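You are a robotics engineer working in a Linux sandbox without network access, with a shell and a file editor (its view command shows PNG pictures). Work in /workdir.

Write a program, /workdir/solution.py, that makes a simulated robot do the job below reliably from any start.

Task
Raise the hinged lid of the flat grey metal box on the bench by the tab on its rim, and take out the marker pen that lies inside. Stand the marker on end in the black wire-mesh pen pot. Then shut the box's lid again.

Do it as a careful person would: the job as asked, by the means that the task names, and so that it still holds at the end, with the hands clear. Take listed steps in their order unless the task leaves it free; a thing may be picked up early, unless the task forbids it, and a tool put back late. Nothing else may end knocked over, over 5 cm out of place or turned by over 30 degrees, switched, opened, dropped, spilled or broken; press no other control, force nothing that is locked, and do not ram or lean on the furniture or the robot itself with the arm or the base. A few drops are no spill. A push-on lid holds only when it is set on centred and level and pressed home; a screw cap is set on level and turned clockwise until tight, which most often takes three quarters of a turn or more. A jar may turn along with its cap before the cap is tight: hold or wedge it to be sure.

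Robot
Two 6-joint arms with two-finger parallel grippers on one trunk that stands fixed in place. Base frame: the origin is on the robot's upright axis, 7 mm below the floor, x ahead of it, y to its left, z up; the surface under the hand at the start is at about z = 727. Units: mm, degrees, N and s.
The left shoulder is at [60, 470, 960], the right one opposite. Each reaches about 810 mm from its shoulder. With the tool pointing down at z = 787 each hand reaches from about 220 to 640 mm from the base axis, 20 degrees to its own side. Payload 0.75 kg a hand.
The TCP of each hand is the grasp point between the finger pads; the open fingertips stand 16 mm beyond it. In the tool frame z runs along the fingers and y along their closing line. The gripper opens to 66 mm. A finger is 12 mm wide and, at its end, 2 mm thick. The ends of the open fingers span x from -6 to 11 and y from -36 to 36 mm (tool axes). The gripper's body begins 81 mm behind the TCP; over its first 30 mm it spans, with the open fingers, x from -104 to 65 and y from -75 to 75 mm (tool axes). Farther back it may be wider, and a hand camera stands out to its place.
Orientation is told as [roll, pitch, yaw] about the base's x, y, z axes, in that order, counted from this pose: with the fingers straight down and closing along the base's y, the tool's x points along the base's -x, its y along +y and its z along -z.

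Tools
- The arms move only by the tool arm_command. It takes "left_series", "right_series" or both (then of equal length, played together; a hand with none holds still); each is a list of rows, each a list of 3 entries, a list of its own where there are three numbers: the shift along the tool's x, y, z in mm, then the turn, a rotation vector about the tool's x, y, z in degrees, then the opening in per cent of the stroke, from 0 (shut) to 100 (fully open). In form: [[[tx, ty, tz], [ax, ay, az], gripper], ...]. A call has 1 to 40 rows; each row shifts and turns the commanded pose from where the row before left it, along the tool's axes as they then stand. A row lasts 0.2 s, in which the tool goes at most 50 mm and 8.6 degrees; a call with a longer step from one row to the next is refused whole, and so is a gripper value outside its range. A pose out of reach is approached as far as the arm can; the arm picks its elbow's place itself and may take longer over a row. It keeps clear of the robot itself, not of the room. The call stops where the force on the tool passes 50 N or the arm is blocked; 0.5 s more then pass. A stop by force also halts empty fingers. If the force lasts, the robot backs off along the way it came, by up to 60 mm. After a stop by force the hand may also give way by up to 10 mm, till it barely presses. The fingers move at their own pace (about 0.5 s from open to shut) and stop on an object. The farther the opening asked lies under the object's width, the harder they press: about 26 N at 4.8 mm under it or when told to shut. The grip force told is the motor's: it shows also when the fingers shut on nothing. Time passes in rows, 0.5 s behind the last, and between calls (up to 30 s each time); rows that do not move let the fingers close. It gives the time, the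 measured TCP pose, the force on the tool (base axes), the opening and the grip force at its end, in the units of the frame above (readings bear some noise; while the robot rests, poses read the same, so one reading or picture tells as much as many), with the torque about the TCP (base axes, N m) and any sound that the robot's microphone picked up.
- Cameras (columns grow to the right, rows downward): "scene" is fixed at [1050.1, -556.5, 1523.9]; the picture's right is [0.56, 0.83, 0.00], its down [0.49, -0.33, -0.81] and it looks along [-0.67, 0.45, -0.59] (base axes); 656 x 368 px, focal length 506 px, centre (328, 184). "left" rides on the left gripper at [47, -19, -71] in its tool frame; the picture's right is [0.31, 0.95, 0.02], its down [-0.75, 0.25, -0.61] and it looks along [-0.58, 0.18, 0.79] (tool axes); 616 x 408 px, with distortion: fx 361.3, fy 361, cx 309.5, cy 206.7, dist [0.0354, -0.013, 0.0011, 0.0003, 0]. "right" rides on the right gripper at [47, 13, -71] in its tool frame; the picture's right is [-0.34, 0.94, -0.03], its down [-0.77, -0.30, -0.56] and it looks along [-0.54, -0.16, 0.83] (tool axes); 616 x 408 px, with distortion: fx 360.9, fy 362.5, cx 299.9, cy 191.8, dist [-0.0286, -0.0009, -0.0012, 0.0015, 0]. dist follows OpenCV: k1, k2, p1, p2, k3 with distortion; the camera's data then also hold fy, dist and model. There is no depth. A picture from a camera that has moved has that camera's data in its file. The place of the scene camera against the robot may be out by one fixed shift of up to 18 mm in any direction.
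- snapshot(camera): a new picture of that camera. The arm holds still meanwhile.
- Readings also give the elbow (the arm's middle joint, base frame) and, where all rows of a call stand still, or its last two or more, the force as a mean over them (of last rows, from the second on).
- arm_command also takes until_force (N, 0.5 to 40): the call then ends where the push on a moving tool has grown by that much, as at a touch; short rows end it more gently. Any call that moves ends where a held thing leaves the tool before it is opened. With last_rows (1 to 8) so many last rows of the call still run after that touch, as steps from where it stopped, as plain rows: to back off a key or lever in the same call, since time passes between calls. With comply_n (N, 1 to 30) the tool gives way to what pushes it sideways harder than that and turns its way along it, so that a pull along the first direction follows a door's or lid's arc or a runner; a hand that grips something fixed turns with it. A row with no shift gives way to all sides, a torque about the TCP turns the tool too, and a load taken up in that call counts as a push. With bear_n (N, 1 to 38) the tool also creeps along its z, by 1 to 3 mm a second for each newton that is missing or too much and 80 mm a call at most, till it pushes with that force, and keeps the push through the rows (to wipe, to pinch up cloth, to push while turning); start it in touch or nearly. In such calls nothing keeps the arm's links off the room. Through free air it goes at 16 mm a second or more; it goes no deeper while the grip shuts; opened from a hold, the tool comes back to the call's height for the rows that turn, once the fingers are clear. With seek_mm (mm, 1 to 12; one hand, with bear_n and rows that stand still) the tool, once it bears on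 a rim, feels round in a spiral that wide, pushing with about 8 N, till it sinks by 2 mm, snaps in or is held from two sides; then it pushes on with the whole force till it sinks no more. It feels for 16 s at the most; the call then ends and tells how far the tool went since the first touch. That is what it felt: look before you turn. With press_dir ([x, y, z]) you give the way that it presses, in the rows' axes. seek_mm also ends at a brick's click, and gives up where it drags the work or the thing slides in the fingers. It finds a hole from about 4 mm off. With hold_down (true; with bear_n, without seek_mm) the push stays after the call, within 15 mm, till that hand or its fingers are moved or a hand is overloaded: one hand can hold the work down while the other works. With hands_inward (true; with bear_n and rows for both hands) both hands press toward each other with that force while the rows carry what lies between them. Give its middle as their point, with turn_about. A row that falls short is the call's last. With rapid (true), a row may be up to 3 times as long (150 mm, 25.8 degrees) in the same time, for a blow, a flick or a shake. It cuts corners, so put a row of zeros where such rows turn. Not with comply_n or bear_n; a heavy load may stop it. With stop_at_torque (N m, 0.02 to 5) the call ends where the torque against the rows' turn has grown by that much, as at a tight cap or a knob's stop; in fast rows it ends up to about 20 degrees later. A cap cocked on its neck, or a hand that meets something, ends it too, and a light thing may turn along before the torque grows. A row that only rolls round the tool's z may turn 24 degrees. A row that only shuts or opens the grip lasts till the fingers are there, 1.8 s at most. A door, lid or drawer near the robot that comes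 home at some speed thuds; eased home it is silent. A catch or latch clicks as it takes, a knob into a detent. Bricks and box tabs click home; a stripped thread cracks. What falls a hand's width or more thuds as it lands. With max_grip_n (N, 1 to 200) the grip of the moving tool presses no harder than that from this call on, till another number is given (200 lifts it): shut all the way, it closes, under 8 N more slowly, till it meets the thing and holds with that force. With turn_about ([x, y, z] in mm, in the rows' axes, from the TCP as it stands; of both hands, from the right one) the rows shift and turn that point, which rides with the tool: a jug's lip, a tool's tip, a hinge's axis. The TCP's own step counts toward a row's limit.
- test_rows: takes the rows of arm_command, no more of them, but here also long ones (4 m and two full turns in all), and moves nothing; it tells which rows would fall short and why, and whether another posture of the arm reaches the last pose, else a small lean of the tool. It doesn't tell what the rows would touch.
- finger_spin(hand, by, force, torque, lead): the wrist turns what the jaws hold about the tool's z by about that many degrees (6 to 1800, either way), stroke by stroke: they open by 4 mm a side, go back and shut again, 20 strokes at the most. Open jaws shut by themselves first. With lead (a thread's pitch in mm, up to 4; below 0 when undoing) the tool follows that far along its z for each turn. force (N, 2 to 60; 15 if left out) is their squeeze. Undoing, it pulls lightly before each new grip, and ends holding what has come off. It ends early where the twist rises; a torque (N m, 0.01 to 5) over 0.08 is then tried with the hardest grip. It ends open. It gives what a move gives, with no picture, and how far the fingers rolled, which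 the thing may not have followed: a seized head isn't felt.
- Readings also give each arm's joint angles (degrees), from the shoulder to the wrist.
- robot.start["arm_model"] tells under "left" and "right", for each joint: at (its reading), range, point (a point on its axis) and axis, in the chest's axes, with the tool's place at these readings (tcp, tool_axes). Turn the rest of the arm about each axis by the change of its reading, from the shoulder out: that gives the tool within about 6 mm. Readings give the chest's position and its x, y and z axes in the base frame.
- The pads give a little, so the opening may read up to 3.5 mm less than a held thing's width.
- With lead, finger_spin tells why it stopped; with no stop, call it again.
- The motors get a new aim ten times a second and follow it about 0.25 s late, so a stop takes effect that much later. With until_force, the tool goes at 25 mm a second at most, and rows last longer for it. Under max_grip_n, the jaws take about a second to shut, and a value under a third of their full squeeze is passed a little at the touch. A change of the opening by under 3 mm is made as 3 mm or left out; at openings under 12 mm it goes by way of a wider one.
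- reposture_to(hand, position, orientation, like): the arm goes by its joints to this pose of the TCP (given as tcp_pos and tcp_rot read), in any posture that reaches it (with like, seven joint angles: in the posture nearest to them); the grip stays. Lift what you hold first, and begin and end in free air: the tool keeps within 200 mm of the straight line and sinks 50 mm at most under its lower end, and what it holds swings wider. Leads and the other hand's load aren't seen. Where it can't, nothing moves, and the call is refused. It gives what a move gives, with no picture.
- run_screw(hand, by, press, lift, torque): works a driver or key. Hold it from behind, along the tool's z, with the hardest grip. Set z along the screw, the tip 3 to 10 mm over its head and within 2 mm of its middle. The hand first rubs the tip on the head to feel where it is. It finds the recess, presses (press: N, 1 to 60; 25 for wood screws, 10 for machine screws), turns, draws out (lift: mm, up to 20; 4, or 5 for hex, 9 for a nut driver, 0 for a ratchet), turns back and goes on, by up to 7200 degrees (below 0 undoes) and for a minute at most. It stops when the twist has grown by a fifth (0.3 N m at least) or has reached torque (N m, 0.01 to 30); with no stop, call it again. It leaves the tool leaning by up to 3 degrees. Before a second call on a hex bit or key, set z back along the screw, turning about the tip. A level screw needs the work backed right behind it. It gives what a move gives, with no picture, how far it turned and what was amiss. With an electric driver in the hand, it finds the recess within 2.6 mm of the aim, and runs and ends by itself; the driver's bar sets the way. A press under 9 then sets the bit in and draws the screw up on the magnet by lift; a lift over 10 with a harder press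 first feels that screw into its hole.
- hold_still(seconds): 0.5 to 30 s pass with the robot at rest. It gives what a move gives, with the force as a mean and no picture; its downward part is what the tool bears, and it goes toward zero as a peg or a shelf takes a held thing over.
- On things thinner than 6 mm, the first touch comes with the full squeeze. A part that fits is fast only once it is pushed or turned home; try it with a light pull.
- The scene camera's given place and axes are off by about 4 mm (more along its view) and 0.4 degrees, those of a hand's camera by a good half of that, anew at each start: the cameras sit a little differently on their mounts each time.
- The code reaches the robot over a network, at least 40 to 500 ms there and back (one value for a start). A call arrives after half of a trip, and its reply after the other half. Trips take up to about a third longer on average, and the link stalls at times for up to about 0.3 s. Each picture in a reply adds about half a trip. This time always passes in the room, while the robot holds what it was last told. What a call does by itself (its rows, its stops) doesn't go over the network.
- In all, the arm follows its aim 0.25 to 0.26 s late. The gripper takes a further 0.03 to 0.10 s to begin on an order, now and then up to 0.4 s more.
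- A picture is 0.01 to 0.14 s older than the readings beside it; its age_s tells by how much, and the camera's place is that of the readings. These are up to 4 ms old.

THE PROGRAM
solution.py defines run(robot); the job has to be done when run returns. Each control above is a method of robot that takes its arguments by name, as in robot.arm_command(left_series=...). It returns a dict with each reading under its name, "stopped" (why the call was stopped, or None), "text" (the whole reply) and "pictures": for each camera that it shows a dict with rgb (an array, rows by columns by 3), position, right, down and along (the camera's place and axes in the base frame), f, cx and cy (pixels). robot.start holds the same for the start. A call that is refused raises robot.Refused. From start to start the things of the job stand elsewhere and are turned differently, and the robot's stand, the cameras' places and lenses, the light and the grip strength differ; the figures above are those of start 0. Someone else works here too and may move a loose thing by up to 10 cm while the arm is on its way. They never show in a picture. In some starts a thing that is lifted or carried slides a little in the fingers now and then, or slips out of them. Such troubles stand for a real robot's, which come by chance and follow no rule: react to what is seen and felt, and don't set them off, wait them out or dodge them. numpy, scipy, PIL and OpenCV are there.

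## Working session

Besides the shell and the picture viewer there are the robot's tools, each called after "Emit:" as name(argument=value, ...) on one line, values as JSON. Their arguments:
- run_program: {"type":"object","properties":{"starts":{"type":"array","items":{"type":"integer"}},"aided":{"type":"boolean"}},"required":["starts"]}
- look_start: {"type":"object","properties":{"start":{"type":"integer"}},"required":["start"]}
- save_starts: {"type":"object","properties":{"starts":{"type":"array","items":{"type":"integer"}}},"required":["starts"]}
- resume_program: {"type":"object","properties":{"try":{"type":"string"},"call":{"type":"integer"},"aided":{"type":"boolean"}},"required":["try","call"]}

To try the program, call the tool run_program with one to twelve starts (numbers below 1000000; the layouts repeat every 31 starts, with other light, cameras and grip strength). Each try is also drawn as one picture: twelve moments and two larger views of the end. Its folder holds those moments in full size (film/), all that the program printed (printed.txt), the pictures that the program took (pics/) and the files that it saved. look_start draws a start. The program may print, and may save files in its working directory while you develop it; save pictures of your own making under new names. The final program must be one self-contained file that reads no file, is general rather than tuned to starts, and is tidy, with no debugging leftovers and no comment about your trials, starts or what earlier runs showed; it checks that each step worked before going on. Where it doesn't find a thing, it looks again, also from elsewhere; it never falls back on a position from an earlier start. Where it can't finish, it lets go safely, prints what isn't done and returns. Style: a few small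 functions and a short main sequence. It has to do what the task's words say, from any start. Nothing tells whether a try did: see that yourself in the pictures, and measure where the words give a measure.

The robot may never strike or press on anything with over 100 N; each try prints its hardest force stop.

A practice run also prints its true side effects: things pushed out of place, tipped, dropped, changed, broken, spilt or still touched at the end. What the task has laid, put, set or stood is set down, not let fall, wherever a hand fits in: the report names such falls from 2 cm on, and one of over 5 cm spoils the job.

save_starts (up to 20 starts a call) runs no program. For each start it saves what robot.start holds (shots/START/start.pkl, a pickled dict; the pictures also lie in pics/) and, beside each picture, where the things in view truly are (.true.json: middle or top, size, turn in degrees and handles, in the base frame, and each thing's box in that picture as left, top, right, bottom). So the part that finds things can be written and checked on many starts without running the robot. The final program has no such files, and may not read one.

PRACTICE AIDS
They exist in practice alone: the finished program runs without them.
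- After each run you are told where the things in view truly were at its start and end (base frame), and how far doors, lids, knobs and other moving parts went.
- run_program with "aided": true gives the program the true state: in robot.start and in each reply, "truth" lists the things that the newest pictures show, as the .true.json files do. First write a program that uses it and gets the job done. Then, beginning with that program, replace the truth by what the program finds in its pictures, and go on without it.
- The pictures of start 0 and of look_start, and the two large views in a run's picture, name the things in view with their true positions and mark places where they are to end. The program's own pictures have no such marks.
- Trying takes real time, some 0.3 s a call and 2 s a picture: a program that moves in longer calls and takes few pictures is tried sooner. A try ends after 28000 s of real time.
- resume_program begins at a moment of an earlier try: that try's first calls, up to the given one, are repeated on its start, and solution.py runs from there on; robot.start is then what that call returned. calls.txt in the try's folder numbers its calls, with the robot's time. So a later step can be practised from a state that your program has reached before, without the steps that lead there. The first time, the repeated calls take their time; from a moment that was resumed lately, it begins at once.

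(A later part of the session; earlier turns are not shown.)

Emit:
run_program(starts=[3,15,10,19,20,21], aided=true)

```text
start 3: the program ran to its end; ended at 252 s after 100 calls; force stops 0; side effects: none; picture: runs/022_start3/film.png
truly, at the start (base frame, mm): cash box lid middle [380.0, 5.0, 788.0], turned to -0.0 degrees (shut 0.0, open 105.0); pen pot top [389.0, -196.0, 721.0], turned 71.0 degrees; pen pot middle [389.0, -196.0, 766.0], turned 71.0 degrees; orange carrying handle middle [427.0, -403.0, 787.0], turned to -0.0 degrees (shut 0.0, open 95.0); craft case lid middle [416.0, -404.0, 776.0], turned to -0.0 degrees (shut 0.0, open 112.0); orange clasp middle [361.0, -411.0, 760.0], turned to -0.0 degrees (shut 0.0, open 80.0); craft case middle [414.0, -404.0, 743.0], turned -83.0 degrees; card trimming middle [529.0, -311.0, 719.0], turned 68.0 degrees; beige film offcut middle [519.0, -337.0, 717.0], its own corners [[510.0, -323.0, 717.0], [514.0, -352.0, 717.0], [528.0, -350.0, 717.0], [523.0, -321.0, 717.0]], 100% lying open; card trimming middle [548.0, -299.0, 719.0], turned 33.0 degrees; cash box middle [383.0, 6.0, 742.0], turned -81.0 degrees; pink film offcut middle [523.0, -368.0, 717.0], its own corners [[516.0, -361.0, 717.0], [519.0, -377.0, 717.0], [530.0, -375.0, 717.0], [527.0, -359.0, 717.0]], 100% lying open; card trimming middle [544.0, -336.0, 719.0], turned -18.0 degrees; card trimming middle [557.0, -322.0, 719.0], turned -50.0 degrees; green film offcut middle [558.0, -330.0, 718.0], its own corners [[540.0, -311.0, 718.0], [551.0, -353.0, 717.0], [576.0, -348.0, 719.0], [566.0, -305.0, 717.0]], 100% lying open; card trimming middle [550.0, -350.0, 719.0], turned -16.0 degrees
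truly, at the end (base frame, mm): cash box lid middle [380.0, 5.0, 788.0], turned to -0.0 degrees (shut 0.0, open 105.0); marker pen middle [396.0, -180.0, 787.0], turned 68.0 degrees; pen pot top [389.0, -196.0, 721.0], turned 71.0 degrees; orange carrying handle middle [427.0, -403.0, 787.0], turned to -0.0 degrees (shut 0.0, open 95.0); craft case lid middle [416.0, -404.0, 776.0], turned to -0.0 degrees (shut 0.0, open 112.0); craft case middle [414.0, -404.0, 743.0], turned -83.0 degrees; pen pot middle [389.0, -196.0, 766.0], turned 71.0 degrees
truly, parts that move: cash box lid turns from 0 (shut) to 105 (open) degrees: -0 at the start, -0 to 105 on the way, -0 at the end; orange carrying handle turns from 0 (shut) to 95 (open) degrees: -0 at the start, -0 to -0 on the way, -0 at the end; craft case lid turns from 0 (shut) to 112 (open) degrees: -0 at the start, -0 to -0 on the way, -0 at the end; orange clasp turns from 0 (shut) to 80 (open) degrees: -0 at the start, -0 to -0 on the way, -0 at the end

start 15: the program ran to its end; ended at 506 s after 190 calls; force stops 1, the hardest at 50 N; side effects: none; picture: runs/022_start15/film.png
truly, at the start (base frame, mm): cash box lid middle [418.0, 71.0, 792.0], turned to -0.0 degrees (shut 0.0, open 105.0); cash box middle [421.0, 71.0, 745.0], turned -94.0 degrees; pen pot middle [305.0, -288.0, 768.0], turned 135.0 degrees; orange clasp middle [390.0, -367.0, 762.0], turned to -0.0 degrees (shut 0.0, open 80.0); craft case lid middle [445.0, -370.0, 778.0], turned to -0.0 degrees (shut 0.0, open 112.0)
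truly, at the end (base frame, mm): cash box lid middle [438.0, 77.0, 792.0], turned to -0.0 degrees (shut 0.0, open 105.0); marker pen middle [287.0, -292.0, 790.0], turned 179.0 degrees; orange carrying handle middle [456.0, -370.0, 790.0], turned to -0.0 degrees (shut 0.0, open 95.0); craft case lid middle [445.0, -370.0, 778.0], turned to -0.0 degrees (shut 0.0, open 112.0); orange clasp middle [390.0, -367.0, 762.0], turned to -0.0 degrees (shut 0.0, open 80.0); pen pot middle [305.0, -288.0, 768.0], turned 135.0 degrees; craft case middle [444.0, -370.0, 745.0], turned -93.0 degrees
truly, parts that move: cash box lid turns from 0 (shut) to 105 (open) degrees: -0 at the start, -0 to 105 on the way, -0 at the end; orange clasp turns from 0 (shut) to 80 (open) degrees: -0 at the start, -0 to -0 on the way, -0 at the end; craft case lid turns from 0 (shut) to 112 (open) degrees: -0 at the start, -0 to -0 on the way, -0 at the end; orange carrying handle turns from 0 (shut) to 95 (open) degrees: -0 at the start, -0 to -0 on the way, -0 at the end
trying to stand the marker in the pot: the marker is not in the fingers
trying to stand the marker in the pot: stopped in row 1 (right hand): the force on the tool passed its limit at 50 N (the readings are from after the stop); the commanded pose is now the measured one
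trying to stand the marker in the pot: the hand is held up
trying to stand the marker in the pot: the hand is held up
trying to stand the marker in the pot: the hand is held up

start 10: the program ran to its end; ended at 288 s after 117 calls; force stops 0; side effects: none; picture: runs/022_start10/film.png
truly, at the start (base frame, mm): cash box lid middle [382.0, 25.0, 804.0], turned to -0.0 degrees (shut 0.0, open 105.0); pen pot top [252.0, -333.0, 731.0], turned 60.0 degrees; cash box middle [386.0, 25.0, 755.0], turned -86.0 degrees; orange carrying handle middle [401.0, -424.0, 797.0], turned to -0.0 degrees (shut 0.0, open 95.0); craft case lid middle [396.0, -433.0, 786.0], turned to -0.0 degrees (shut 0.0, open 112.0); pen pot middle [252.0, -333.0, 776.0], turned 60.0 degrees; card trimming middle [529.0, -317.0, 729.0], turned 67.0 degrees; beige film offcut middle [518.0, -342.0, 727.0], its own corners [[510.0, -329.0, 727.0], [514.0, -358.0, 727.0], [527.0, -356.0, 727.0], [523.0, -327.0, 727.0]], 100% lying open; card trimming middle [548.0, -306.0, 729.0], turned 31.0 degrees; craft case middle [395.0, -435.0, 753.0], turned -30.0 degrees; pink film offcut middle [522.0, -374.0, 727.0], its own corners [[516.0, -366.0, 727.0], [518.0, -383.0, 727.0], [529.0, -381.0, 727.0], [526.0, -365.0, 727.0]], 100% lying open; card trimming middle [544.0, -342.0, 729.0], turned -19.0 degrees; card trimming middle [557.0, -329.0, 729.0], turned -51.0 degrees; green film offcut middle [558.0, -336.0, 728.0], its own corners [[540.0, -318.0, 728.0], [550.0, -359.0, 727.0], [576.0, -355.0, 730.0], [567.0, -312.0, 727.0]], 100% lying open; orange clasp middle [368.0, -481.0, 770.0], turned to -0.0 degrees (shut 0.0, open 80.0); cream film offcut middle [527.0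, -395.0, 732.0], its own corners [[541.0, -396.0, 730.0], [520.0, -385.0, 732.0], [520.0, -390.0, 739.0], [539.0, -400.0, 737.0]], 86% lying open
truly, at the end (base frame, mm): cash box lid middle [382.0, 25.0, 804.0], turned to -0.0 degrees (shut 0.0, open 105.0); marker pen middle [251.0, -328.0, 799.0], turned -54.0 degrees; orange carrying handle middle [401.0, -424.0, 797.0], turned to -0.0 degrees (shut 0.0, open 95.0); craft case lid middle [396.0, -433.0, 786.0], turned to -0.0 degrees (shut 0.0, open 112.0); orange clasp middle [368.0, -481.0, 770.0], turned to -0.0 degrees (shut 0.0, open 80.0); pen pot middle [252.0, -333.0, 776.0], turned 60.0 degrees; craft case middle [395.0, -435.0, 753.0], turned -30.0 degrees; cream film offcut middle [527.0, -395.0, 732.0], its own corners [[541.0, -396.0, 730.0], [520.0, -385.0, 732.0], [520.0, -390.0, 739.0], [539.0, -400.0, 737.0]], 86% lying open
truly, parts that move: cash box lid turns from 0 (shut) to 105 (open) degrees: -0 at the start, -0 to 105 on the way, -0 at the end; orange carrying handle turns from 0 (shut) to 95 (open) degrees: -0 at the start, -0 to -0 on the way, -0 at the end; craft case lid turns from 0 (shut) to 112 (open) degrees: -0 at the start, -0 to -0 on the way, -0 at the end; orange clasp turns from 0 (shut) to 80 (open) degrees: -0 at the start, -0 to -0 on the way, -0 at the end
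trying to stand the marker in the pot: the marker is not in the fingers

start 19: the program ran to its end; ended at 258 s after 102 calls; force stops 0; side effects: none; picture: runs/022_start19/film.png
truly, at the start (base frame, mm): cash box lid middle [400.0, 38.0, 798.0], turned to -0.0 degrees (shut 0.0, open 105.0); cash box middle [404.0, 37.0, 748.0], turned -101.0 degrees; pen pot middle [271.0, -273.0, 770.0], turned 93.0 degrees; orange carrying handle middle [402.0, -423.0, 791.0], turned to -0.0 degrees (shut 0.0, open 95.0); craft case lid middle [392.0, -423.0, 780.0], turned to -0.0 degrees (shut 0.0, open 112.0); orange clasp middle [336.0, -424.0, 764.0], turned to -0.0 degrees (shut 0.0, open 80.0); craft case middle [390.0, -423.0, 747.0], turned -90.0 degrees; card trimming middle [511.0, -318.0, 723.0], turned 61.0 degrees; beige film offcut middle [497.0, -341.0, 721.0], its own corners [[490.0, -327.0, 721.0], [491.0, -356.0, 721.0], [505.0, -356.0, 721.0], [503.0, -326.0, 721.0]], 100% lying open; card trimming middle [530.0, -308.0, 723.0], turned 26.0 degrees; pink film offcut middle [498.0, -373.0, 721.0], its own corners [[492.0, -365.0, 721.0], [493.0, -382.0, 721.0], [504.0, -381.0, 721.0], [503.0, -365.0, 721.0]], 100% lying open; card trimming middle [523.0, -344.0, 723.0], turned -25.0 degrees; card trimming middle [537.0, -332.0, 723.0], turned -56.0 degrees
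truly, at the end (base frame, mm): cash box lid middle [418.0, 32.0, 798.0], turned to -0.0 degrees (shut 0.0, open 105.0); marker pen middle [278.0, -271.0, 792.0], turned 95.0 degrees; pen pot top [271.0, -273.0, 725.0], turned 93.0 degrees; orange carrying handle middle [402.0, -423.0, 791.0], turned to -0.0 degrees (shut 0.0, open 95.0); craft case lid middle [392.0, -423.0, 780.0], turned to -0.0 degrees (shut 0.0, open 112.0); orange clasp middle [336.0, -424.0, 764.0], turned to -0.0 degrees (shut 0.0, open 80.0); pen pot middle [271.0, -273.0, 770.0], turned 93.0 degrees
truly, parts that move: cash box lid turns from 0 (shut) to 105 (open) degrees: -0 at the start, -0 to 105 on the way, -0 at the end; orange carrying handle turns from 0 (shut) to 95 (open) degrees: -0 at the start, -0 to -0 on the way, -0 at the end; craft case lid turns from 0 (shut) to 112 (open) degrees: -0 at the start, -0 to -0 on the way, -0 at the end; orange clasp turns from 0 (shut) to 80 (open) degrees: -0 at the start, -0 to -0 on the way, -0 at the end

start 20: the program ran to its end; ended at 235 s after 98 calls; force stops 0; side effects: none; picture: runs/022_start20/film.png
truly, at the start (base frame, mm): cash box lid middle [420.0, 68.0, 787.0], turned to -0.0 degrees (shut 0.0, open 105.0); pen pot top [324.0, -206.0, 721.0], turned 81.0 degrees; pen pot middle [324.0, -206.0, 766.0], turned 81.0 degrees; cash box middle [424.0, 68.0, 742.0], turned -96.0 degrees; orange carrying handle middle [488.0, -348.0, 788.0], turned to -0.0 degrees (shut 0.0, open 95.0); craft case lid middle [478.0, -352.0, 777.0], turned to -0.0 degrees (shut 0.0, open 112.0); orange clasp middle [427.0, -374.0, 761.0], turned to -0.0 degrees (shut 0.0, open 80.0); craft case middle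 [476.0, -353.0, 743.0], turned -67.0 degrees; card trimming middle [578.0, -269.0, 719.0], turned 68.0 degrees; beige film offcut middle [568.0, -294.0, 718.0], its own corners [[559.0, -280.0, 718.0], [564.0, -310.0, 718.0], [577.0, -307.0, 718.0], [572.0, -278.0, 718.0]], 100% lying open; card trimming middle [597.0, -257.0, 720.0], turned 33.0 degrees; torn carton flap middle [679.0, 308.0, 719.0], turned -75.0 degrees; coral blossom sprig middle [710.0, -8.0, 756.0], turned -14.0 degrees; white blossom sprig middle [735.0, 66.0, 755.0], turned 54.0 degrees; pink film offcut middle [572.0, -325.0, 718.0], its own corners [[566.0, -318.0, 718.0], [568.0, -335.0, 718.0], [579.0, -333.0, 718.0], [576.0, -316.0, 718.0]], 100% lying open; card trimming middle [594.0, -293.0, 719.0], turned -18.0 degrees
truly, at the end (base frame, mm): cash box lid middle [432.0, 64.0, 787.0], turned to -0.0 degrees (shut 0.0, open 105.0); marker pen middle [326.0, -208.0, 789.0], turned 50.0 degrees; pen pot top [324.0, -206.0, 721.0], turned 81.0 degrees; orange carrying handle middle [488.0, -348.0, 788.0], turned to -0.0 degrees (shut 0.0, open 95.0); craft case lid middle [478.0, -352.0, 777.0], turned to -0.0 degrees (shut 0.0, open 112.0); orange clasp middle [427.0, -374.0, 761.0], turned to -0.0 degrees (shut 0.0, open 80.0); pen pot middle [324.0, -206.0, 766.0], turned 81.0 degrees; craft case middle [476.0, -353.0, 743.0], turned -67.0 degrees
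truly, parts that move: cash box lid turns from 0 (shut) to 105 (open) degrees: -0 at the start, -0 to 105 on the way, -0 at the end; orange carrying handle turns from 0 (shut) to 95 (open) degrees: -0 at the start, -0 to -0 on the way, -0 at the end; craft case lid turns from 0 (shut) to 112 (open) degrees: -0 at the start, -0 to -0 on the way, -0 at the end; orange clasp turns from 0 (shut) to 80 (open) degrees: -0 at the start, -0 to -0 on the way, -0 at the end

start 21: the program ran to its end; ended at 291 s after 117 calls; force stops 0; side effects: none; picture: runs/022_start21/film.png
truly, at the start (base frame, mm): cash box lid middle [431.0, 55.0, 798.0], turned to -0.0 degrees (shut 0.0, open 105.0); pen pot top [269.0, -237.0, 724.0], turned 55.0 degrees; pen pot middle [269.0, -237.0, 769.0], turned 55.0 degrees; cash box middle [435.0, 55.0, 748.0], turned -85.0 degrees; craft case lid middle [458.0, -343.0, 779.0], turned to -0.0 degrees (shut 0.0, open 112.0); orange clasp middle [406.0, -362.0, 763.0], turned to -0.0 degrees (shut 0.0, open 80.0)
truly, at the end (base frame, mm): cash box lid middle [427.0, 53.0, 798.0], turned to -0.0 degrees (shut 0.0, open 105.0); marker pen middle [270.0, -238.0, 791.0], turned 101.0 degrees; pen pot top [269.0, -237.0, 724.0], turned 55.0 degrees; orange carrying handle middle [468.0, -340.0, 790.0], turned to -0.0 degrees (shut 0.0, open 95.0); craft case lid middle [458.0, -343.0, 779.0], turned to -0.0 degrees (shut 0.0, open 112.0); orange clasp middle [406.0, -362.0, 763.0], turned to -0.0 degrees (shut 0.0, open 80.0); pen pot middle [269.0, -237.0, 769.0], turned 55.0 degrees; craft case middle [456.0, -344.0, 746.0], turned -70.0 degrees
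truly, parts that move: cash box lid turns from 0 (shut) to 105 (open) degrees: -0 at the start, -0 to 105 on the way, -0 at the end; craft case lid turns from 0 (shut) to 112 (open) degrees: -0 at the start, -0 to -0 on the way, -0 at the end; orange clasp turns from 0 (shut) to 80 (open) degrees: -0 at the start, -0 to -0 on the way, -0 at the end; orange carrying handle turns from 0 (shut) to 95 (open) degrees: -0 at the start, -0 to -0 on the way, -0 at the end
trying to stand the marker in the pot: the marker is not in the fingers
```

```bash
cd /workdir && sh dev/brief.sh '022*'
```

```text
== 022_start10
B(-0,475,31) P[252,-333,776] b99 p81 b85 b83 b78 b70 B(19.8,475,31) M[386,25,740],-86,0 b47 c+1.6 B(41.8,475,31) b47 c+0.0 B(69.3,475,31) b69 c+1.5 r0-4 B(105,475,31) b79 p61 b70 #15L83 p76 b86 #18L77 <47 right row 7 (right hand): the held thing left the tool; the commanded pose i> 
   the marker is not in the fingers
  M[392,24,741],-87,18 p65 b70 #21L89 p78 b85 #24L78 M[254,-336,916],-58,87 p57 p71 #27H29 #28H74 M[249,-329,799],-166,90 p50 M[251,-328,799],-54,90 p57 #31S77 b75 b77 b78 cbite+3.8 B(71.8,475,31) b72 c+0.9 B(38.7,475,31) b45! B(15.4,475,31) b71 c+3.2 r1-5 B(-0,476,31) b82
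== 022_start15
B(-0,505,65) P[305,-288,768] b78 p77 b75 b84 b84 b69 B(19.7,506,65) M[422,70,732],-94,0 b66 c+1.6 B(41.8,509,65) M[425,70,732],-94,0 b73 c+2.3 B(68.9,509,65) b72 c+1.5 r0-13 B(105,509,65) b77 p66 b72 #15L85 p75 b64 #18L82 
   the marker is not in the fingers
  B(105,513,68) M[494,38,733],-90,126 p68 b76 #21L68 p76 b74 #24L55 <67 right stops so far: 1,the hardest at 50 N','row 1 (right hand): the force on> 
   the force on the tool passed its limit at 50 N (the readings are from after the stop); the commanded pose is now the measured one
  <68 left stops so far: 1,the hardest at 50 N> <69 right stops so far: 1,the hardest at 50 N> <70 right stops so far: 1,the hardest at 50 N> <71 right stops so far: 1,the hardest at 50 N> <72 right stops so far: 1,the hardest at 50 N> <73 right stops so far: 1,the hardest at 50 N> B(105,518,70) M[495,41,732],-95,144 p68 <75 right stops so far: 1,the hardest at 50 N> b77 #27L88 <77 right stops so far: 1,the hardest at 50 N> p75 b72 #30L68 <80 right stops so far: 1,the hardest at 50 N> <81 right stops so far: 1,the hardest at 50 N> <82 right stops so far: 1,the hardest at 50 N> <83 right stops so far: 1,the hardest at 50 N> <84 right stops so far: 1,the hardest at 50 N> 
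   the hand is held up
  <85 left stops so far: 1,the hardest at 50 N> <86 right stops so far: 1,the hardest at 50 N> <87 right stops so far: 1,the hardest at 50 N> <88 right stops so far: 1,the hardest at 50 N> <89 right stops so far: 1,the hardest at 50 N> <90 right stops so far: 1,the hardest at 50 N> B(105,521,72) M[498,43,732],-94,144 p69 <92 right stops so far: 1,the hardest at 50 N> b76 #33L85 <94 right stops so far: 1,the hardest at 50 N> p75 b67 #36L68 <97 right stops so far: 1,the hardest at 50 N> <98 right stops so far: 1,the hardest at 50 N> <99 right stops so far: 1,the hardest at 50 N> <100 right stops so far: 1,the hardest at 50 N> <101 right stops so far: 1,the hardest at 50 N> 
   the hand is held up
  <102 left stops so far: 1,the hardest at 50 N> <103 right stops so far: 1,the hardest at 50 N> <104 right stops so far: 1,the hardest at 50 N> <105 right stops so far: 1,the hardest at 50 N> <106 right stops so far: 1,the hardest at 50 N> <107 right stops so far: 1,the hardest at 50 N> B(105,522,73) M[500,44,732],-94,144 p69 <109 right stops so far: 1,the hardest at 50 N> b76 #39L86 <111 right stops so far: 1,the hardest at 50 N> p75 b65 #42L67 <114 right stops so far: 1,the hardest at 50 N> <115 right stops so far: 1,the hardest at 50 N> <116 right stops so far: 1,the hardest at 50 N> <117 right stops so far: 1,the hardest at 50 N> <118 right stops so far: 1,the hardest at 50 N> 
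   the hand is held up
  <119 left stops so far: 1,the hardest at 50 N> <120 right stops so far: 1,the hardest at 50 N> <121 right stops so far: 1,the hardest at 50 N> <122 right stops so far: 1,the hardest at 50 N> <123 right stops so far: 1,the hardest at 50 N> <124 right stops so far: 1,the hardest at 50 N> B(105,524,75) M[501,45,732],-94,144 p67 <126 right stops so far: 1,the hardest at 50 N> b79 #45L84 <128 right stops so far: 1,the hardest at 50 N> p74 b62 #48L67 <131 right stops so far: 1,the hardest at 50 N> <132 right stops so far: 1,the hardest at 50 N> <133 right stops so far: 1,the hardest at 50 N> <134 right stops so far: 1,the hardest at 50 N> <135 right stops so far: 1,the hardest at 50 N> <136 right stops so far: 1,the hardest at 50 N> <137 right stops so far: 1,the hardest at 50 N> <138 right stops so far: 1,the hardest at 50 N> <139 right stops so far: 1,the hardest at 50 N> <140 left stops so far: 1,the hardest at 50 N> B(105,526,77) M[297,-285,907],-16,96 p54 <142 left stops so far: 1,the hardest at 50 N> M[297,-285,907],-15,96 p67 #51H71 #52H76 <144 right stops so far: 1,the hardest at 50 N> <145 right stops so far: 1,the hardest at 50 N> <146 right stops so far: 1,the hardest at 50 N> <147 right stops so far: 1,the hardest at 50 N> <148 right stops so far: 1,the hardest at 50 N> M[308,-293,791],37,90 p52 <150 right stops so far: 1,the hardest at 50 N> <151 right stops so far: 1,the hardest at 50 N> <152 right stops so far: 1,the hardest at 50 N> <153 left stops so far: 1,the hardest at 50 N> <154 right stops so far: 1,the hardest at 50 N> M[287,-292,790],179,76 p60 #55S64 <156 right stops so far: 1,the hardest at 50 N> <157 left stops so far: 1,the hardest at 50 N> b75 <159 left stops so far: 1,the hardest at 50 N> b68 <161 left stops so far: 1,the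 hardest at 50 N> b76 <163 left stops so far: 1,the hardest at 50 N> <164 left stops so far: 1,the hardest at 50 N> <165 left stops so far: 1,the hardest at 50 N> <166 left stops so far: 1,the hardest at 50 N> cbite+0.4 <167 left stops so far: 1,the hardest at 50 N> <168 left stops so far: 1,the hardest at 50 N> <169 left stops so far: 1,the hardest at 50 N> <170 left stops so far: 1,the hardest at 50 N> <171 left stops so far: 1,the hardest at 50 N> B(67.8,526,77) b72 c+1.8 <173 left stops so far: 1,the hardest at 50 N> <174 left stops so far: 1,the hardest at 50 N> <175 left stops so far: 1,the hardest at 50 N> <176 left stops so far: 1,the hardest at 50 N> B(37.6,526,77) b59 c+2.2 <178 left stops so far: 1,the hardest at 50 N> <179 left stops so far: 1,the hardest at 50 N> <180 left stops so far: 1,the hardest at 50 N> B(15.9,526,77) b67 c-1.7 <182 left stops so far: 1,the hardest at 50 N> <183 left stops so far: 1,the hardest at 50 N> <184 left stops so far: 1,the hardest at 50 N> r0-4 <185 left stops so far: 1,the hardest at 50 N> <186 left stops so far: 1,the hardest at 50 N> <187 left stops so far: 1,the hardest at 50 N> <188 left stops so far: 1,the hardest at 50 N> B(-0,526,77) b73 <190 left stops so far: 1,the hardest at 50 N>
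== 022_start19
B(-0,492,20) P[271,-273,770] b80 p89 b69 b83 b80 b59 B(19,492,20) M[404,37,734],-101,0 b65 c+1.2 B(39.4,498,17) M[411,34,734],-101,0 b60 c+1.8 B(65.2,500,16) M[413,33,734],-101,0 b68 c+0.9 r-1-4 B(105,500,16) b70 p62 b82 #15L83 p89 b76 #18L74 B(105,501,16) M[276,-270,911],89,85 p57 M[276,-270,911],90,85 p70 #21H71 #22H84 M[274,-270,795],156,89 p49 M[278,-271,792],95,90 p58 #25S67 b74 b58 b68 cbite+8.1 B(71.9,501,16) b73 c+2.2 B(40.2,509,13) b60 c-2.9 B(16.5,509,13) b68 c-0.2 r0-6 B(-0,509,13) b74
== 022_start20
B(-0,504,60) P[324,-206,766] b78 p78 b72 b85 b74 b62 B(19.4,504,60) M[424,68,730],-96,0 b67 c+2.1 B(41.4,511,57) M[431,64,730],-95,0 b74 c+0.5 B(68.3,511,57) b69 c-2.0 r0-6 B(105,511,57) b73 p62 b75 #15L83 p75 b83 #18L71 B(105,513,58) M[331,-212,912],177,91 p61 M[331,-212,912],176,91 p67 #21H83 #22H71 M[326,-208,789],50,90 p55 p55 #25S85 b71 b63 b71 cbite+3.5 B(70.8,513,58) b61 c+2.8 B(39.4,513,58) b59 c-1.5 B(17.4,515,58) b73 c-1.1 r1-5 B(-0,516,57) b72
== 022_start21
B(-0,525,64) P[269,-237,769] b78 p82 b80 b80 b68 b71 B(18.7,525,64) M[435,55,733],-85,0 b61 c+1.0 B(41.1,525,64) b40! B(69.7,525,64) b63 c+2.2 r0-3 B(105,525,64) b77 p66 b75 #15L82 p82 b56 #18L49 
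   the marker is not in the fingers
  B(105,524,62) M[431,53,732],-80,54 p64 b80 #21L77 p81 b73 #24L67 B(105,521,61) M[262,-241,910],176,89 p66 M[262,-241,910],179,89 p69 #27H75 #28H79 M[270,-238,791],95,90 p53 M[270,-238,791],101,90 p57 #31S77 b71 b69 b75 cbite+1.1 B(69.3,521,61) b61 c-1.5 B(39.2,521,61) b45 c+2.4 B(17.5,521,61) b61 c-0.1 r0-4 B(-0,521,61) b77
== 022_start3
B(-0,464,19) P[389,-196,766] b88 p77 b74 b79 b83 b77 B(18.6,464,19) M[383,5,730],-81,0 b50 c+1.8 B(41,464,19) b60 c+0.7 B(68.8,464,19) M[384,5,730],-81,0 b67 c+0.5 r0-4 B(105,464,19) M[383,5,730],-81,0 b73 p63 b71 #15L85 p27! b78 #18L40 M[387,-192,915],87,87 p60 M[387,-192,915],86,87 p60 #21H73 #22H69 M[389,-192,789],78,82 p54 M[396,-180,787],68,70 p62 #25S82 b67 b61 b64 cbite+5.5 B(70.8,464,19) b57 c+0.1 B(39.4,464,19) b51 c-2.6 B(17,464,19) b47 c-1.3 r0-4 B(-0,464,19) b73
```

```bash
cd /workdir && wc -l src/*.py && cat src/a_geom.py src/b_shapes.py
```

```text
  106 src/a_geom.py
   63 src/b_shapes.py
  171 src/c_vision.py
  222 src/d_arm.py
  110 src/e_find.py
  134 src/f_lid.py
  198 src/g_marker.py
   53 src/h_main.py
 1057 total
"""Take the marker out of the lidded box, stand it in the pen pot and shut the box."""
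import re
from collections import namedtuple
from contextlib import suppress
from copy import copy, deepcopy
from itertools import accumulate, product

import cv2
import numpy as np
from numpy.linalg import inv, norm
from scipy.linalg import block_diag
from scipy.optimize import least_squares
from scipy.spatial.distance import cdist

# Nominal sizes in mm. The box's axes: x toward the hinge, y along it, z up from the bench.
BODY = (-84, -125, 0), (84, 125, 53)
WALLS = (-83, -124, -999), (83, 124, 999)
LID = (-84, -125, 53.3), (84, 125, 79)
TAB = (-97.6, -34.5, 53.4), (-84, 34.5, 59.7)
HINGE = (86, 0, 53.3)
LID_OPEN = 105
POT_RADIUS, POT_HEIGHT = 40, 98
FLOOR = 4
MARKER_RADIUS, MARKER_LENGTH = 9, 135
TRUNK = (-200, -620, 772), (175, 620, 835)
ARM_BERTH = 110
PADS = np.array([2., 0., 9.])
UP = np.array([0., 0., 1.])

Fit = namedtuple('Fit', 'score evidence mean cov')
Marker = namedtuple('Marker', 'score middle axis')
Plan = namedtuple('Plan', 'cost angles')
Hold = namedtuple('Hold', 'angles opening')


class Failed(Exception):
    """A step could not be done."""


# ---------------------------------------------------------------- geometry

def pose(shift=(0, 0, 0), turn=(0, 0, 0), about=(0, 0, 0)):
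    """Transform that turns (rotation vector, degrees) about a point and then shifts."""
    T = np.eye(4)
    T[:3, :3] = cv2.Rodrigues(np.radians(np.array(turn, float)))[0]
    T[:3, 3] = np.add(shift, about) - T[:3, :3] @ about
    return T


def frame(origin, z, y):
    """Pose with the given z axis, and its y axis as near to y as can be."""
    T, x = pose(origin), unit(np.cross(y, z))
    T[:3, :3] = np.c_[x, np.cross(unit(z), x), unit(z)]
    return T


def turn_of(T):
    return np.degrees(cv2.Rodrigues(T[:3, :3])[0].ravel())


def change(A, B):
    """Shift and turn (base axes) that lead from one pose to another."""
    return np.r_[B[:3, 3] - A[:3, 3], turn_of(B[:3, :3] @ A[:3, :3].T)]


def apply(T, points):
    return np.asarray(points, float) @ T[:3, :3].T + T[:3, 3]


def unit(v):
    return np.asarray(v, float) / norm(v, axis=-1, keepdims=True)


def outline(corners, spacing):
    """Edge samples along a polyline; each is a point and a second one just beyond it."""
    samples, corners = [], np.array(corners, float)
    for a, b in zip(corners, corners[1:]):
        n = max(1, round(norm(b - a) / spacing))
        samples += [a + np.outer([t, t + 0.01], b - a) / n for t in np.arange(n) + 0.5]
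    return np.array(samples)


def rim(block, level, spacing):
    """Edge samples round the bottom (level 0) or top (level 1) of a block."""
    (x0, y0, _), (x1, y1, _) = block
    z = block[level][2]
    return outline([(x0, y0, z), (x1, y0, z), (x1, y1, z), (x0, y1, z), (x0, y0, z)], spacing)


def ring(radius, height):
    return outline([(radius * np.cos(a), radius * np.sin(a), height) for a in np.linspace(0, 2 * np.pi, 40)], 9)


def distance(points, block):
    """Signed distance of points from a block."""
    d = np.maximum(block[0] - points, points - block[1])
    return norm(np.maximum(d, 0), axis=-1) + np.minimum(d.max(-1), 0)


def hidden(points, eye, block):
    """Which points a block hides from the eye, or shows only at a grazing angle."""
    way = unit(eye - points) + 1e-9
    a, b = (np.subtract(block[0], 1) - points) / way, (np.add(block[1], 1) - points) / way
    return np.maximum(np.minimum(a, b).max(-1), 8) < np.maximum(a, b).min(-1)


# ---------------------------------------------------------------- shapes of the things

def box_pose(s):
    x, y, yaw = s['box']
    return pose((x, y, s['bench'][0]), (0, 0, yaw)) @ np.diag([*s['box size']] * 3 + [1])


def lid_pose(s):
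    return box_pose(s) @ pose(turn=(0, s['lid'][0], 0), about=HINGE)


def box_blocks(s):
    return [(box_pose(s), BODY), (lid_pose(s), LID), (lid_pose(s), TAB)]


def free_room(s, other_arm):
    """A function that tells how far points are from the bench, the pot's wall, the box and the rest of the robot."""
    body, lid, bench = inv(box_pose(s)), inv(lid_pose(s)), s['bench'][0]

    def room(points):
        height = points[:, 2] - bench
        wall = np.hypot(norm(points[:, :2] - s['pot'], axis=1) - POT_RADIUS + 1, np.maximum(height - POT_HEIGHT, 0))
        tray = np.maximum(distance(apply(body, points), BODY), -1 - distance(apply(body, points), WALLS))
        return np.min([height, wall - 2, tray, distance(apply(lid, points), LID), distance(points, TRUNK),
                       cdist(points, other_arm).min(1) - ARM_BERTH], axis=0)

    return room


LID_EDGES = np.concatenate([rim(LID, 1, 9), rim(LID, 0, 14), rim(TAB, 1, 6)])
BODY_EDGES = rim(BODY, 1, 9)
POT_EDGES = np.concatenate([ring(POT_RADIUS, POT_HEIGHT - 2), ring(POT_RADIUS - 4, POT_HEIGHT - 2),
                            ring(POT_RADIUS - 1, 2)])


def is_open(s):
    return s['lid'][0] > LID_OPEN / 2


def box_edges(s):
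    return np.concatenate([apply(lid_pose(s), LID_EDGES)] + [apply(box_pose(s), BODY_EDGES)] * int(is_open(s)))


def pot_edges(s):
    return POT_EDGES + np.r_[s['pot'], s['bench']]


def finger(sign, width, length, margin=0):
    """Corners of a finger in tool axes: four at its tip, and four so far behind it."""
    return np.array([[(x, sign * (width / 2 + y), 16 - back)
                      for x in (-3 - 0.35 * back - margin, 7 + 0.19 * back + margin)
                      for y in (0.11 * back - margin, 1.7 + 0.48 * back + margin)]
                     for back in (-margin, length)])


def finger_edges(width):
    edges = []
    for sign in (-1, 1):
        tip, root = finger(sign, width, 36)
        edges += [outline([root[0], tip[0], tip[2], root[2]], 3), outline([tip[3], root[3]], 3)]
    return np.concatenate(edges)
```

```bash
cd /workdir && cat src/d_arm.py src/f_lid.py
```

```text
# ---------------------------------------------------------------- moving

class Arm:
    """One arm. Poses and angles are true ones: the joint errors in the belief are allowed for."""
    JOINTS = [0, 1, 3, 4, 5, 6]
    HOME = np.array([15., -20, 95, 0, 90, 15])
    STROKE, BENT = 66, 55
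    BALLS = [*product((-10, 10), (-62, -31, 0, 31, 62), [-92], [26]), (-82, 0, -122, 40), (-40, 0, -122, 26),
             (0, 0, -125, 36), (0, 0, -165, 36), (0, 0, -205, 40)]

    def __init__(self, robot, world, side):
        self.robot, self.world, self.side, self.partner = robot, world, side, None
        model = robot.start['arm_model'][side]
        self.zero, limits, axes, points = (np.array(model[key])[self.JOINTS]
                                           for key in ('at', 'range', 'axis', 'point'))
        self.limits = limits.T + np.outer([1, -1], [7, 7, 15, 7, 7, 7])
        self.pivots, self.twists = points + robot.start['chest position'], np.zeros((6, 4, 4))
        self.twists[:, :3, :3] = np.cross(np.eye(3), unit(axes)[:, None])
        self.twists[:, :3, 3] = np.cross(self.pivots, unit(axes))
        self.rest = frame(robot.start[side + '_tcp_pos'], model['tool_axes'][2], model['tool_axes'][1])
        self.mount = inv(self.rest) @ camera_pose(robot.start['pictures'][side])
        self.body = np.array([*self.BALLS, (*apply(self.mount, (0, 0, -12)), 22)])
        self.command, self.lead, self.opening, self.viewed = self.rest, np.zeros(6), self.STROKE, self.zero
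        self.note(robot.start)
        world.assume(side + ' joints', 0, [1, 1, 1, 2, 2, 2.5])
        world.assume(side + ' sag', 0, [0, 0.4, 0.5, 0.6, 0.6, 0])
        world.assume(side + ' camera', 0, [2, 2, 4] + [0.3] * 3)

    def note(self, reply):
        """Keep the readings; the tool's position is told more finely than the joint angles, and sharpens them."""
        q = np.array(reply[self.side + '_joint angles'])[self.JOINTS]
        J, miss = self.jacobian(q)[:3], reply[self.side + '_tcp_pos'] - self.forward(q)[:3, 3]
        self.joints = q + J.T @ np.linalg.solve(J @ J.T + np.eye(3), miss)
        self.width = reply[self.side + '_grip_width']

    def links(self, q):
        """How each link has moved since the start."""
        a = np.radians(q - self.zero)[:, None, None]
        turns = np.eye(4) + np.sin(a) * self.twists + (1 - np.cos(a)) * self.twists @ self.twists
        return list(accumulate(turns, np.matmul))

    def forward(self, q):
        return self.links(q)[-1] @ self.rest

    def spine(self):
        """Points along the arm as it stands, from the elbow to the fingers."""
        corners = [*map(apply, self.links(self.joints), self.pivots), self.forward(self.joints)[:3, 3]]
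        return np.linspace(corners[2:-1], corners[3:], 4).reshape(-1, 3)

    def jacobian(self, q):
        """Shift and turn of the tool for a degree of each joint."""
        T = self.forward(q)
        return np.array([change(T, self.forward(q + e / 10)) for e in np.eye(6)]).T * 10

    def error(self, q, s):
        """By how much the links stand off the motors' angles."""
        return s[self.side + ' joints'] - s[self.side + ' sag'] * self.jacobian(q)[2] / 9

    def angles(self):
        return self.joints + self.error(self.joints, self.world.state())

    def tool(self):
        return self.forward(self.angles())

    def clearance(self, s, opening=None, load=()):
        """A function of the tool's pose: the room that each part of the hand has to spare."""
        balls = [*self.body, *load]
        for sign, back in product((-1, 1), (0, 15, 30, 50, 70)):
            corners = finger(sign, opening or self.opening or self.width, back)[1]
            balls += [(*corner, 1 + 0.1 * back) for corner in corners]
        balls, room = np.array(balls), free_room(s, self.partner.spine())
        return lambda T: room(apply(T, balls[:, :3])) - balls[:, 3]

    def lowest(self, T):
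        """Height of the lowest part of the hand's body at a pose."""
        return (apply(T, self.body[:, :3])[:, 2] - self.body[:, 3]).min()

    def plan(self, wish, seeds, s=None, opening=None):
        """Joint angles near a seed that bring the terms of wish(tool pose) to zero and keep the hand clear.

        The robot guards its trunk by its own readings, so the hand has to be clear of it by those too.
        """
        s = s or self.world.state()
        spare, error = self.clearance(s, opening), self.error(seeds[0], s)

        def terms(q, seed):
            T = self.forward(q)
            guard = distance(apply(self.forward(q - error), self.body[:, :3]), TRUNK) - self.body[:, 3] + 4
            return np.r_[wish(T), 0.5 * np.minimum(spare(T), 0), 2 * np.minimum(guard, 0),
                         0.3 * min(q[2] - self.BENT, 0), 0.02 * (q - seed)]

        results = [least_squares(terms, np.clip(seed, *self.limits), bounds=self.limits, args=[seed],
                                 ftol=1e-4, max_nfev=60) for seed in seeds]
        best = min(results, key=lambda result: result.cost)
        return Plan(best.cost, best.x)

    def reach(self, T, seed, stiffness=3):
        """Joint angles for a pose. With little stiffness the hand turns aside where it would not be clear."""
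        return self.plan(lambda now: change(now, T) * np.repeat([3, stiffness], 3), [seed]).angles

    def travel(self, goal, pace=40, load=()):
        """Go to some joint angles through free air, raising the shoulder on the way as far as it takes."""
        spare = self.clearance(self.world.state(), load=load)
        for _ in range(3):
            paths = [joint_path(self.angles(), goal, lift).clip(*self.limits) for lift in (0, 8, 16, 24, 32)]
            path = max(paths, key=lambda path: min(30, *(spare(self.forward(q)).min() for q in path[1:-1])))
            arrived = self.drive(path[2::2], pace)
            resting = self.forward(self.joints + self.lead)
            if (norm(change(resting, self.command).reshape(2, 3), axis=1) > (12, 2)).any():
                self.command = resting
            if arrived:
                return
        raise Failed('the arm did not get there')

    def slide(self, T, pace=20, within=np.inf):
        """Go straight to a pose, and correct until the tool is within so many mm of it."""
        for _ in range(3):
            path = [self.angles()]
            for step in between(self.tool(), T, 15, 5):
                path.append(self.reach(step, path[-1]))
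            self.drive(path[1:], pace)
            miss = norm(change(self.tool(), T)[:3])
            if miss < within:
                return
        if miss > within + 12:
            raise Failed('the hand is held up')

    def drive(self, path, pace):
        """Go through joint angles at pace mm a row, leading each joint by its play against friction."""
        s, q, poses = self.world.state(), self.joints, [self.command]
        J = self.jacobian(q)
        lead = np.linalg.solve(J.T @ J + 0.01 * np.eye(6), J.T @ change(self.forward(q), self.command))
        lead = lead.clip(*(play(q) + np.outer([-1, 1], [0.2, 0.8, 0.5, 0.3, 0.3, 0.3])))
        for goal in path:
            goal = goal - self.error(goal, s)
            speeds = np.array([self.jacobian(p) @ (goal - q) for p in (q, goal)]).reshape(2, 2, 3)
            count = int(max(np.abs(goal - q).max() / 6, (norm(speeds, axis=2) / [pace, 6]).max())) + 1
            for step in [(goal - q) / count] * count:
                q = q + step
                lead = (lead + 4 * step).clip(np.minimum(play(q)[0], lead), np.maximum(play(q)[1], lead))
                poses += between(poses[-1], self.forward(q + lead), 49, 8.4)
        self.lead = lead
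        return self.send(poses[1:] + poses[-1:])

    def send(self, poses):
        """Command poses, one a row; tells whether all were played. Being stopped by force is a failure."""
        for first in range(0, len(poses), 40):
            trail = [self.command, *poses[first:first + 40]]
            steps = [inv(A) @ B for A, B in zip(trail, trail[1:])]
            rows = [[step[:3, 3].tolist(), turn_of(step).tolist(), 100 * self.opening / self.STROKE] for step in steps]
            reply = self.robot.arm_command(**{self.side + '_series': rows})
            self.note(reply)
            short = re.search(r'out of reach.*?row (\d+)', reply['text'])
            self.command = self.forward(self.joints) if reply['stopped'] else trail[int(short[1]) if short else -1]
            if reply['stopped'] and 'left the tool' not in reply['stopped']:
                raise Failed(reply['stopped'])
            if reply['stopped'] or short:
                return False
        return True

    def grip(self, opening):
        self.opening = min(opening, self.STROKE)
        self.send([self.command] * 3)

    def view(self):
        """What the hand's camera shows now, less the fingers. The joints' errors drift from view to view."""
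        q = self.joints
        self.world.loosen(self.side + ' joints', [0.05 * np.sqrt(norm(q - self.viewed))] * 6)
        self.viewed = q

        def mount(s):
            return self.mount @ pose(*s[self.side + ' camera'].reshape(2, 3))

        def tool(s):
            return self.forward(q + self.error(q, s)) @ pose(*s['wobble'].reshape(2, 3))

        view = View(self.robot.snapshot(camera=self.side)['pictures'][self.side], lambda s: tool(s) @ mount(s))
        for sign in (-1, 1):
            view.cover(apply(inv(mount(self.world.state())), finger(sign, self.width, 60, 1).reshape(-1, 3)))
        return view

    def look(self, target, offset):
        """Aim the hand's camera at a target from about that offset, and take a picture."""
        def wish(T):
            camera = T @ self.mount
            return np.r_[60 * (unit(target - camera[:3, 3]) - unit(T[:3, 3] - camera[:3, 3])),
                         0.05 * (camera[:3, 3] - target - offset)]

        self.travel(self.plan(wish, [self.HOME]).angles)
        return self.view()

    def calibrate_camera(self):
        """Find where the camera sits from the look of the open fingers."""
        edges = finger_edges(self.width)
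        view = View(self.robot.start['pictures'][self.side],
                    lambda s: self.mount @ pose(*s[self.side + ' camera'].reshape(2, 3)))
        self.world.accept(self.world.fit(view, lambda s: edges, lambda s: []), 0.4)


def play(q):
    """How far each joint's command has to lead it, backward and forward, to overcome friction and weight."""
    return np.array([[-0.15, -0.95 - 1.6 * np.sin(np.radians(q[1])), -0.6, -0.3, -0.35, -0.25],
                     [0.15, 0.7, 0.45, 0.2, 0.25, 0.25]])


def joint_path(start, goal, lift):
    """Joint angles from start to goal, the shoulder lifted on the way. The rolls pause while the wrist is straight."""
    share = np.linspace(0, 1, 25)
    path = start + np.outer(share, goal - start)
    rolled = np.cumsum(np.minimum(np.abs(path[1:, 4] + path[:-1, 4]) / 50, 1) ** 3 + 1e-3)
    path[1:, 3::2] = start[3::2] + np.outer(rolled / rolled[-1], (goal - start)[3::2])
    path[:, 1] -= lift * np.minimum(1, 4 * np.minimum(share, 1 - share))
    return path


def between(A, B, mm, degrees):
    """Poses along the straight way from A to B, in steps no longer than that."""
    shift, turn = change(A, B).reshape(2, 3)
    n = int(max(norm(shift) / mm, norm(turn) / degrees)) + 1
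    return [pose(shift * k / n, turn * k / n, A[:3, 3]) @ A for k in range(1, n + 1)]


# ---------------------------------------------------------------- the lid

SIDEWAYS = np.array([[57., 40, 124, -5, -55, 80], [68, 35, 120, 40, -30, 45]])
TAB_INSET, TAB_SLACK, BITE = 15, 5.5, 2
LID_ANGLES, LID_LOOKS = range(0, LID_OPEN + 1, 7), (21, 42, 70)


def fingertips(s, T, opening):
    """The upper and the lower fingertip in the lid's axes, from where the tab's left end meets the lid."""
    return apply(inv(lid_pose(s)) @ T, [(-6, -opening / 2, 16), (-6, opening / 2, 16)]) - (*TAB[1][:2], TAB[0][2])


def at_tab(s, tilt):
    """Wish for the fingertips above and below the tab, coming from its left with about this tilt (a sine).

    The hand turns less than the lid, which brings the lower finger well under the tab.
    The upper one keeps a gap to the lid's wall, less the bite: what the wall proved farther away than it looks.
    """
    lag = np.interp(s['lid'][0], (7, 49), (-0.05, 0.45))
    gap = np.interp(s['lid'][0], (0, 14), (3, 1)) - s['bite'][0]
    axes = unit(lid_pose(s)[:3, :3])

    def wish(T):
        _, y, z = T[:3, :3].T @ axes
        upper, lower = fingertips(s, T, cage_opening(s, T))
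        slack = lower @ y - max(lower[1] * y[1], 0)
        return [5 * (upper[0] + gap), 2 * (max(upper[1], lower[1]) + TAB_INSET), 3 * (slack - TAB_SLACK),
                40 * (y[0] - lag), 15 * min(z[0] - 0.62, 0), 6 * (y[1] - tilt), 25 * max(y[1] - 0.55, 0)]

    return wish


def slant_at_tab(s, T):
    """By how much (sines) the fingers' closing line slants across the tab and along it."""
    return np.clip(unit(lid_pose(s)[:3, :2].T) @ T[:3, 1], -0.8, 0.8)


def cage_opening(s, T):
    """Opening that leaves the tab its slack between the fingers, so that it can swivel there."""
    (depth, _, thickness), slant = np.subtract(*TAB[::-1]), np.abs(np.arcsin(slant_at_tab(s, T)))
    return (thickness + 2 * TAB_SLACK + np.tan(slant) @ (depth / 2, TAB_INSET)) / np.cos(slant[1])


def lid_arc(arm):
    """For each of the lid's angles, the joint angles and the opening that keep the tab between the fingers."""
    s, seeds, tilt, arc = arm.world.state(), SIDEWAYS, 0, {}
    for angle in LID_ANGLES:
        s['lid'][0] = angle
        q = arm.plan(at_tab(s, tilt), seeds, s, 35).angles
        seeds, tilt = [q], 0.75 * max(slant_at_tab(s, arm.forward(q))[1], 0)
        arc[angle] = Hold(q, cage_opening(s, arm.forward(q)))
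    return arc


def off_tab(arm, q, out, up=0):
    """Joint angles with the fingers so much farther out from the lid and up, the hand turned aside if need be."""
    T = pose(up * UP - out * unit(lid_pose(arm.world.state())[:3, 0])) @ arm.forward(q)
    return arm.reach(T, q, 0.3) if out else q


def take_tab(arm, angle):
    """Close in on the tab, looking on the way, and put the fingers round it."""
    q, opening = lid_arc(arm)[angle]
    arm.opening = min(opening + 18, arm.STROKE)
    arm.travel(off_tab(arm, q, 20, 30 if angle else 70))
    for out, pace in ((14, 20), (0, 5)):
        if not arm.world.accept(arm.world.fit(arm.view(), box_edges), 0.45):
            raise Failed('the tab is not where it was')
        arm.slide(arm.forward(off_tab(arm, lid_arc(arm)[angle].angles, out)), pace, within=3 + out / 4)


def feel_lid(arm):
    """With the fingers round the open lid's tab, rest a fingertip on the lid's wall to learn where that is."""
    q, opening = lid_arc(arm)[LID_OPEN]
    arm.grip(opening)
    arm.slide(pose(13 * unit(lid_pose(arm.world.state())[:3, 0])) @ arm.forward(q), 3)
    upper, _ = fingertips(arm.world.state(), arm.tool(), arm.width)
    arm.world.assume('bite', np.clip(upper[0], -3, 10) + BITE, [0])


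def swing_lid(arm, angles):
    """Lead the lid by its tab through the angles, with looks at it on the way, and ease it home."""
    world, arc = arm.world, lid_arc(arm)
    for before, angle in zip(angles, angles[1:]):
        arm.opening = max(arc[before].opening, arc[angle].opening)
        arm.drive([arc[angle].angles], np.interp(abs(angle - angles[-1]), (0, 7, 14), (1.5, 4, 10)))
        if angle in LID_LOOKS:
            world.assume('lid', angle - 2, [2])
            world.loosen('box', (1.5, 1.5, 0.4))
            if world.accept(world.fit(arm.view(), box_edges), 0.45) and not is_open(world.state()):
                world.assume('bite', BITE, [0])
            arc = lid_arc(arm)
    world.assume('lid', angles[-1], [0.2])
    world.loosen('box', (3, 3, 1))


def leave_tab(arm, angle):
    arm.grip(arm.opening + 10)
    q = arm.angles()
    arm.slide(arm.forward(off_tab(arm, q, 25 if angle else 16)), 8)
    arm.slide(arm.forward(off_tab(arm, q, 25, 25 if angle else 70)))
    arm.opening = arm.STROKE


def look_at_box(arm, offset):
    """Find the box with the hand's camera, from elsewhere and with the scene camera's help if need be."""
    for shift in ((0, 0, 0), (0, 0, 60), (0, 130, 60), (0, -130, 60)):
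        s = arm.world.state()
        target = apply(box_pose(s), (40, 0, 100) if is_open(s) else (-20, 0, 79))
        if find_box(arm.world, arm.look(target + shift, offset)):
            return
        find_box(arm.world, scene_view(arm.robot.snapshot(camera='scene')))
    raise Failed('the box was not found')


def set_lid(arm, opened):
    """Open or shut the lid, and see that it stays so."""
    look_at_box(arm, (-130, 110, 320))
    if is_open(arm.world.state()) != opened:
        if opened:
            look_at_box(arm, (-150, 130, 200))
        angles = LID_ANGLES if opened else LID_ANGLES[::-1]
        take_tab(arm, angles[0])
        if not opened:
            feel_lid(arm)
        swing_lid(arm, angles)
        leave_tab(arm, angles[-1])
        look_at_box(arm, (-170, 130, 280))
    if is_open(arm.world.state()) != opened:
        arm.world.assume('bite', arm.world.state()['bite'] + 3, [0])
        raise Failed('the lid did not come along')
    arm.travel(arm.HOME)
```

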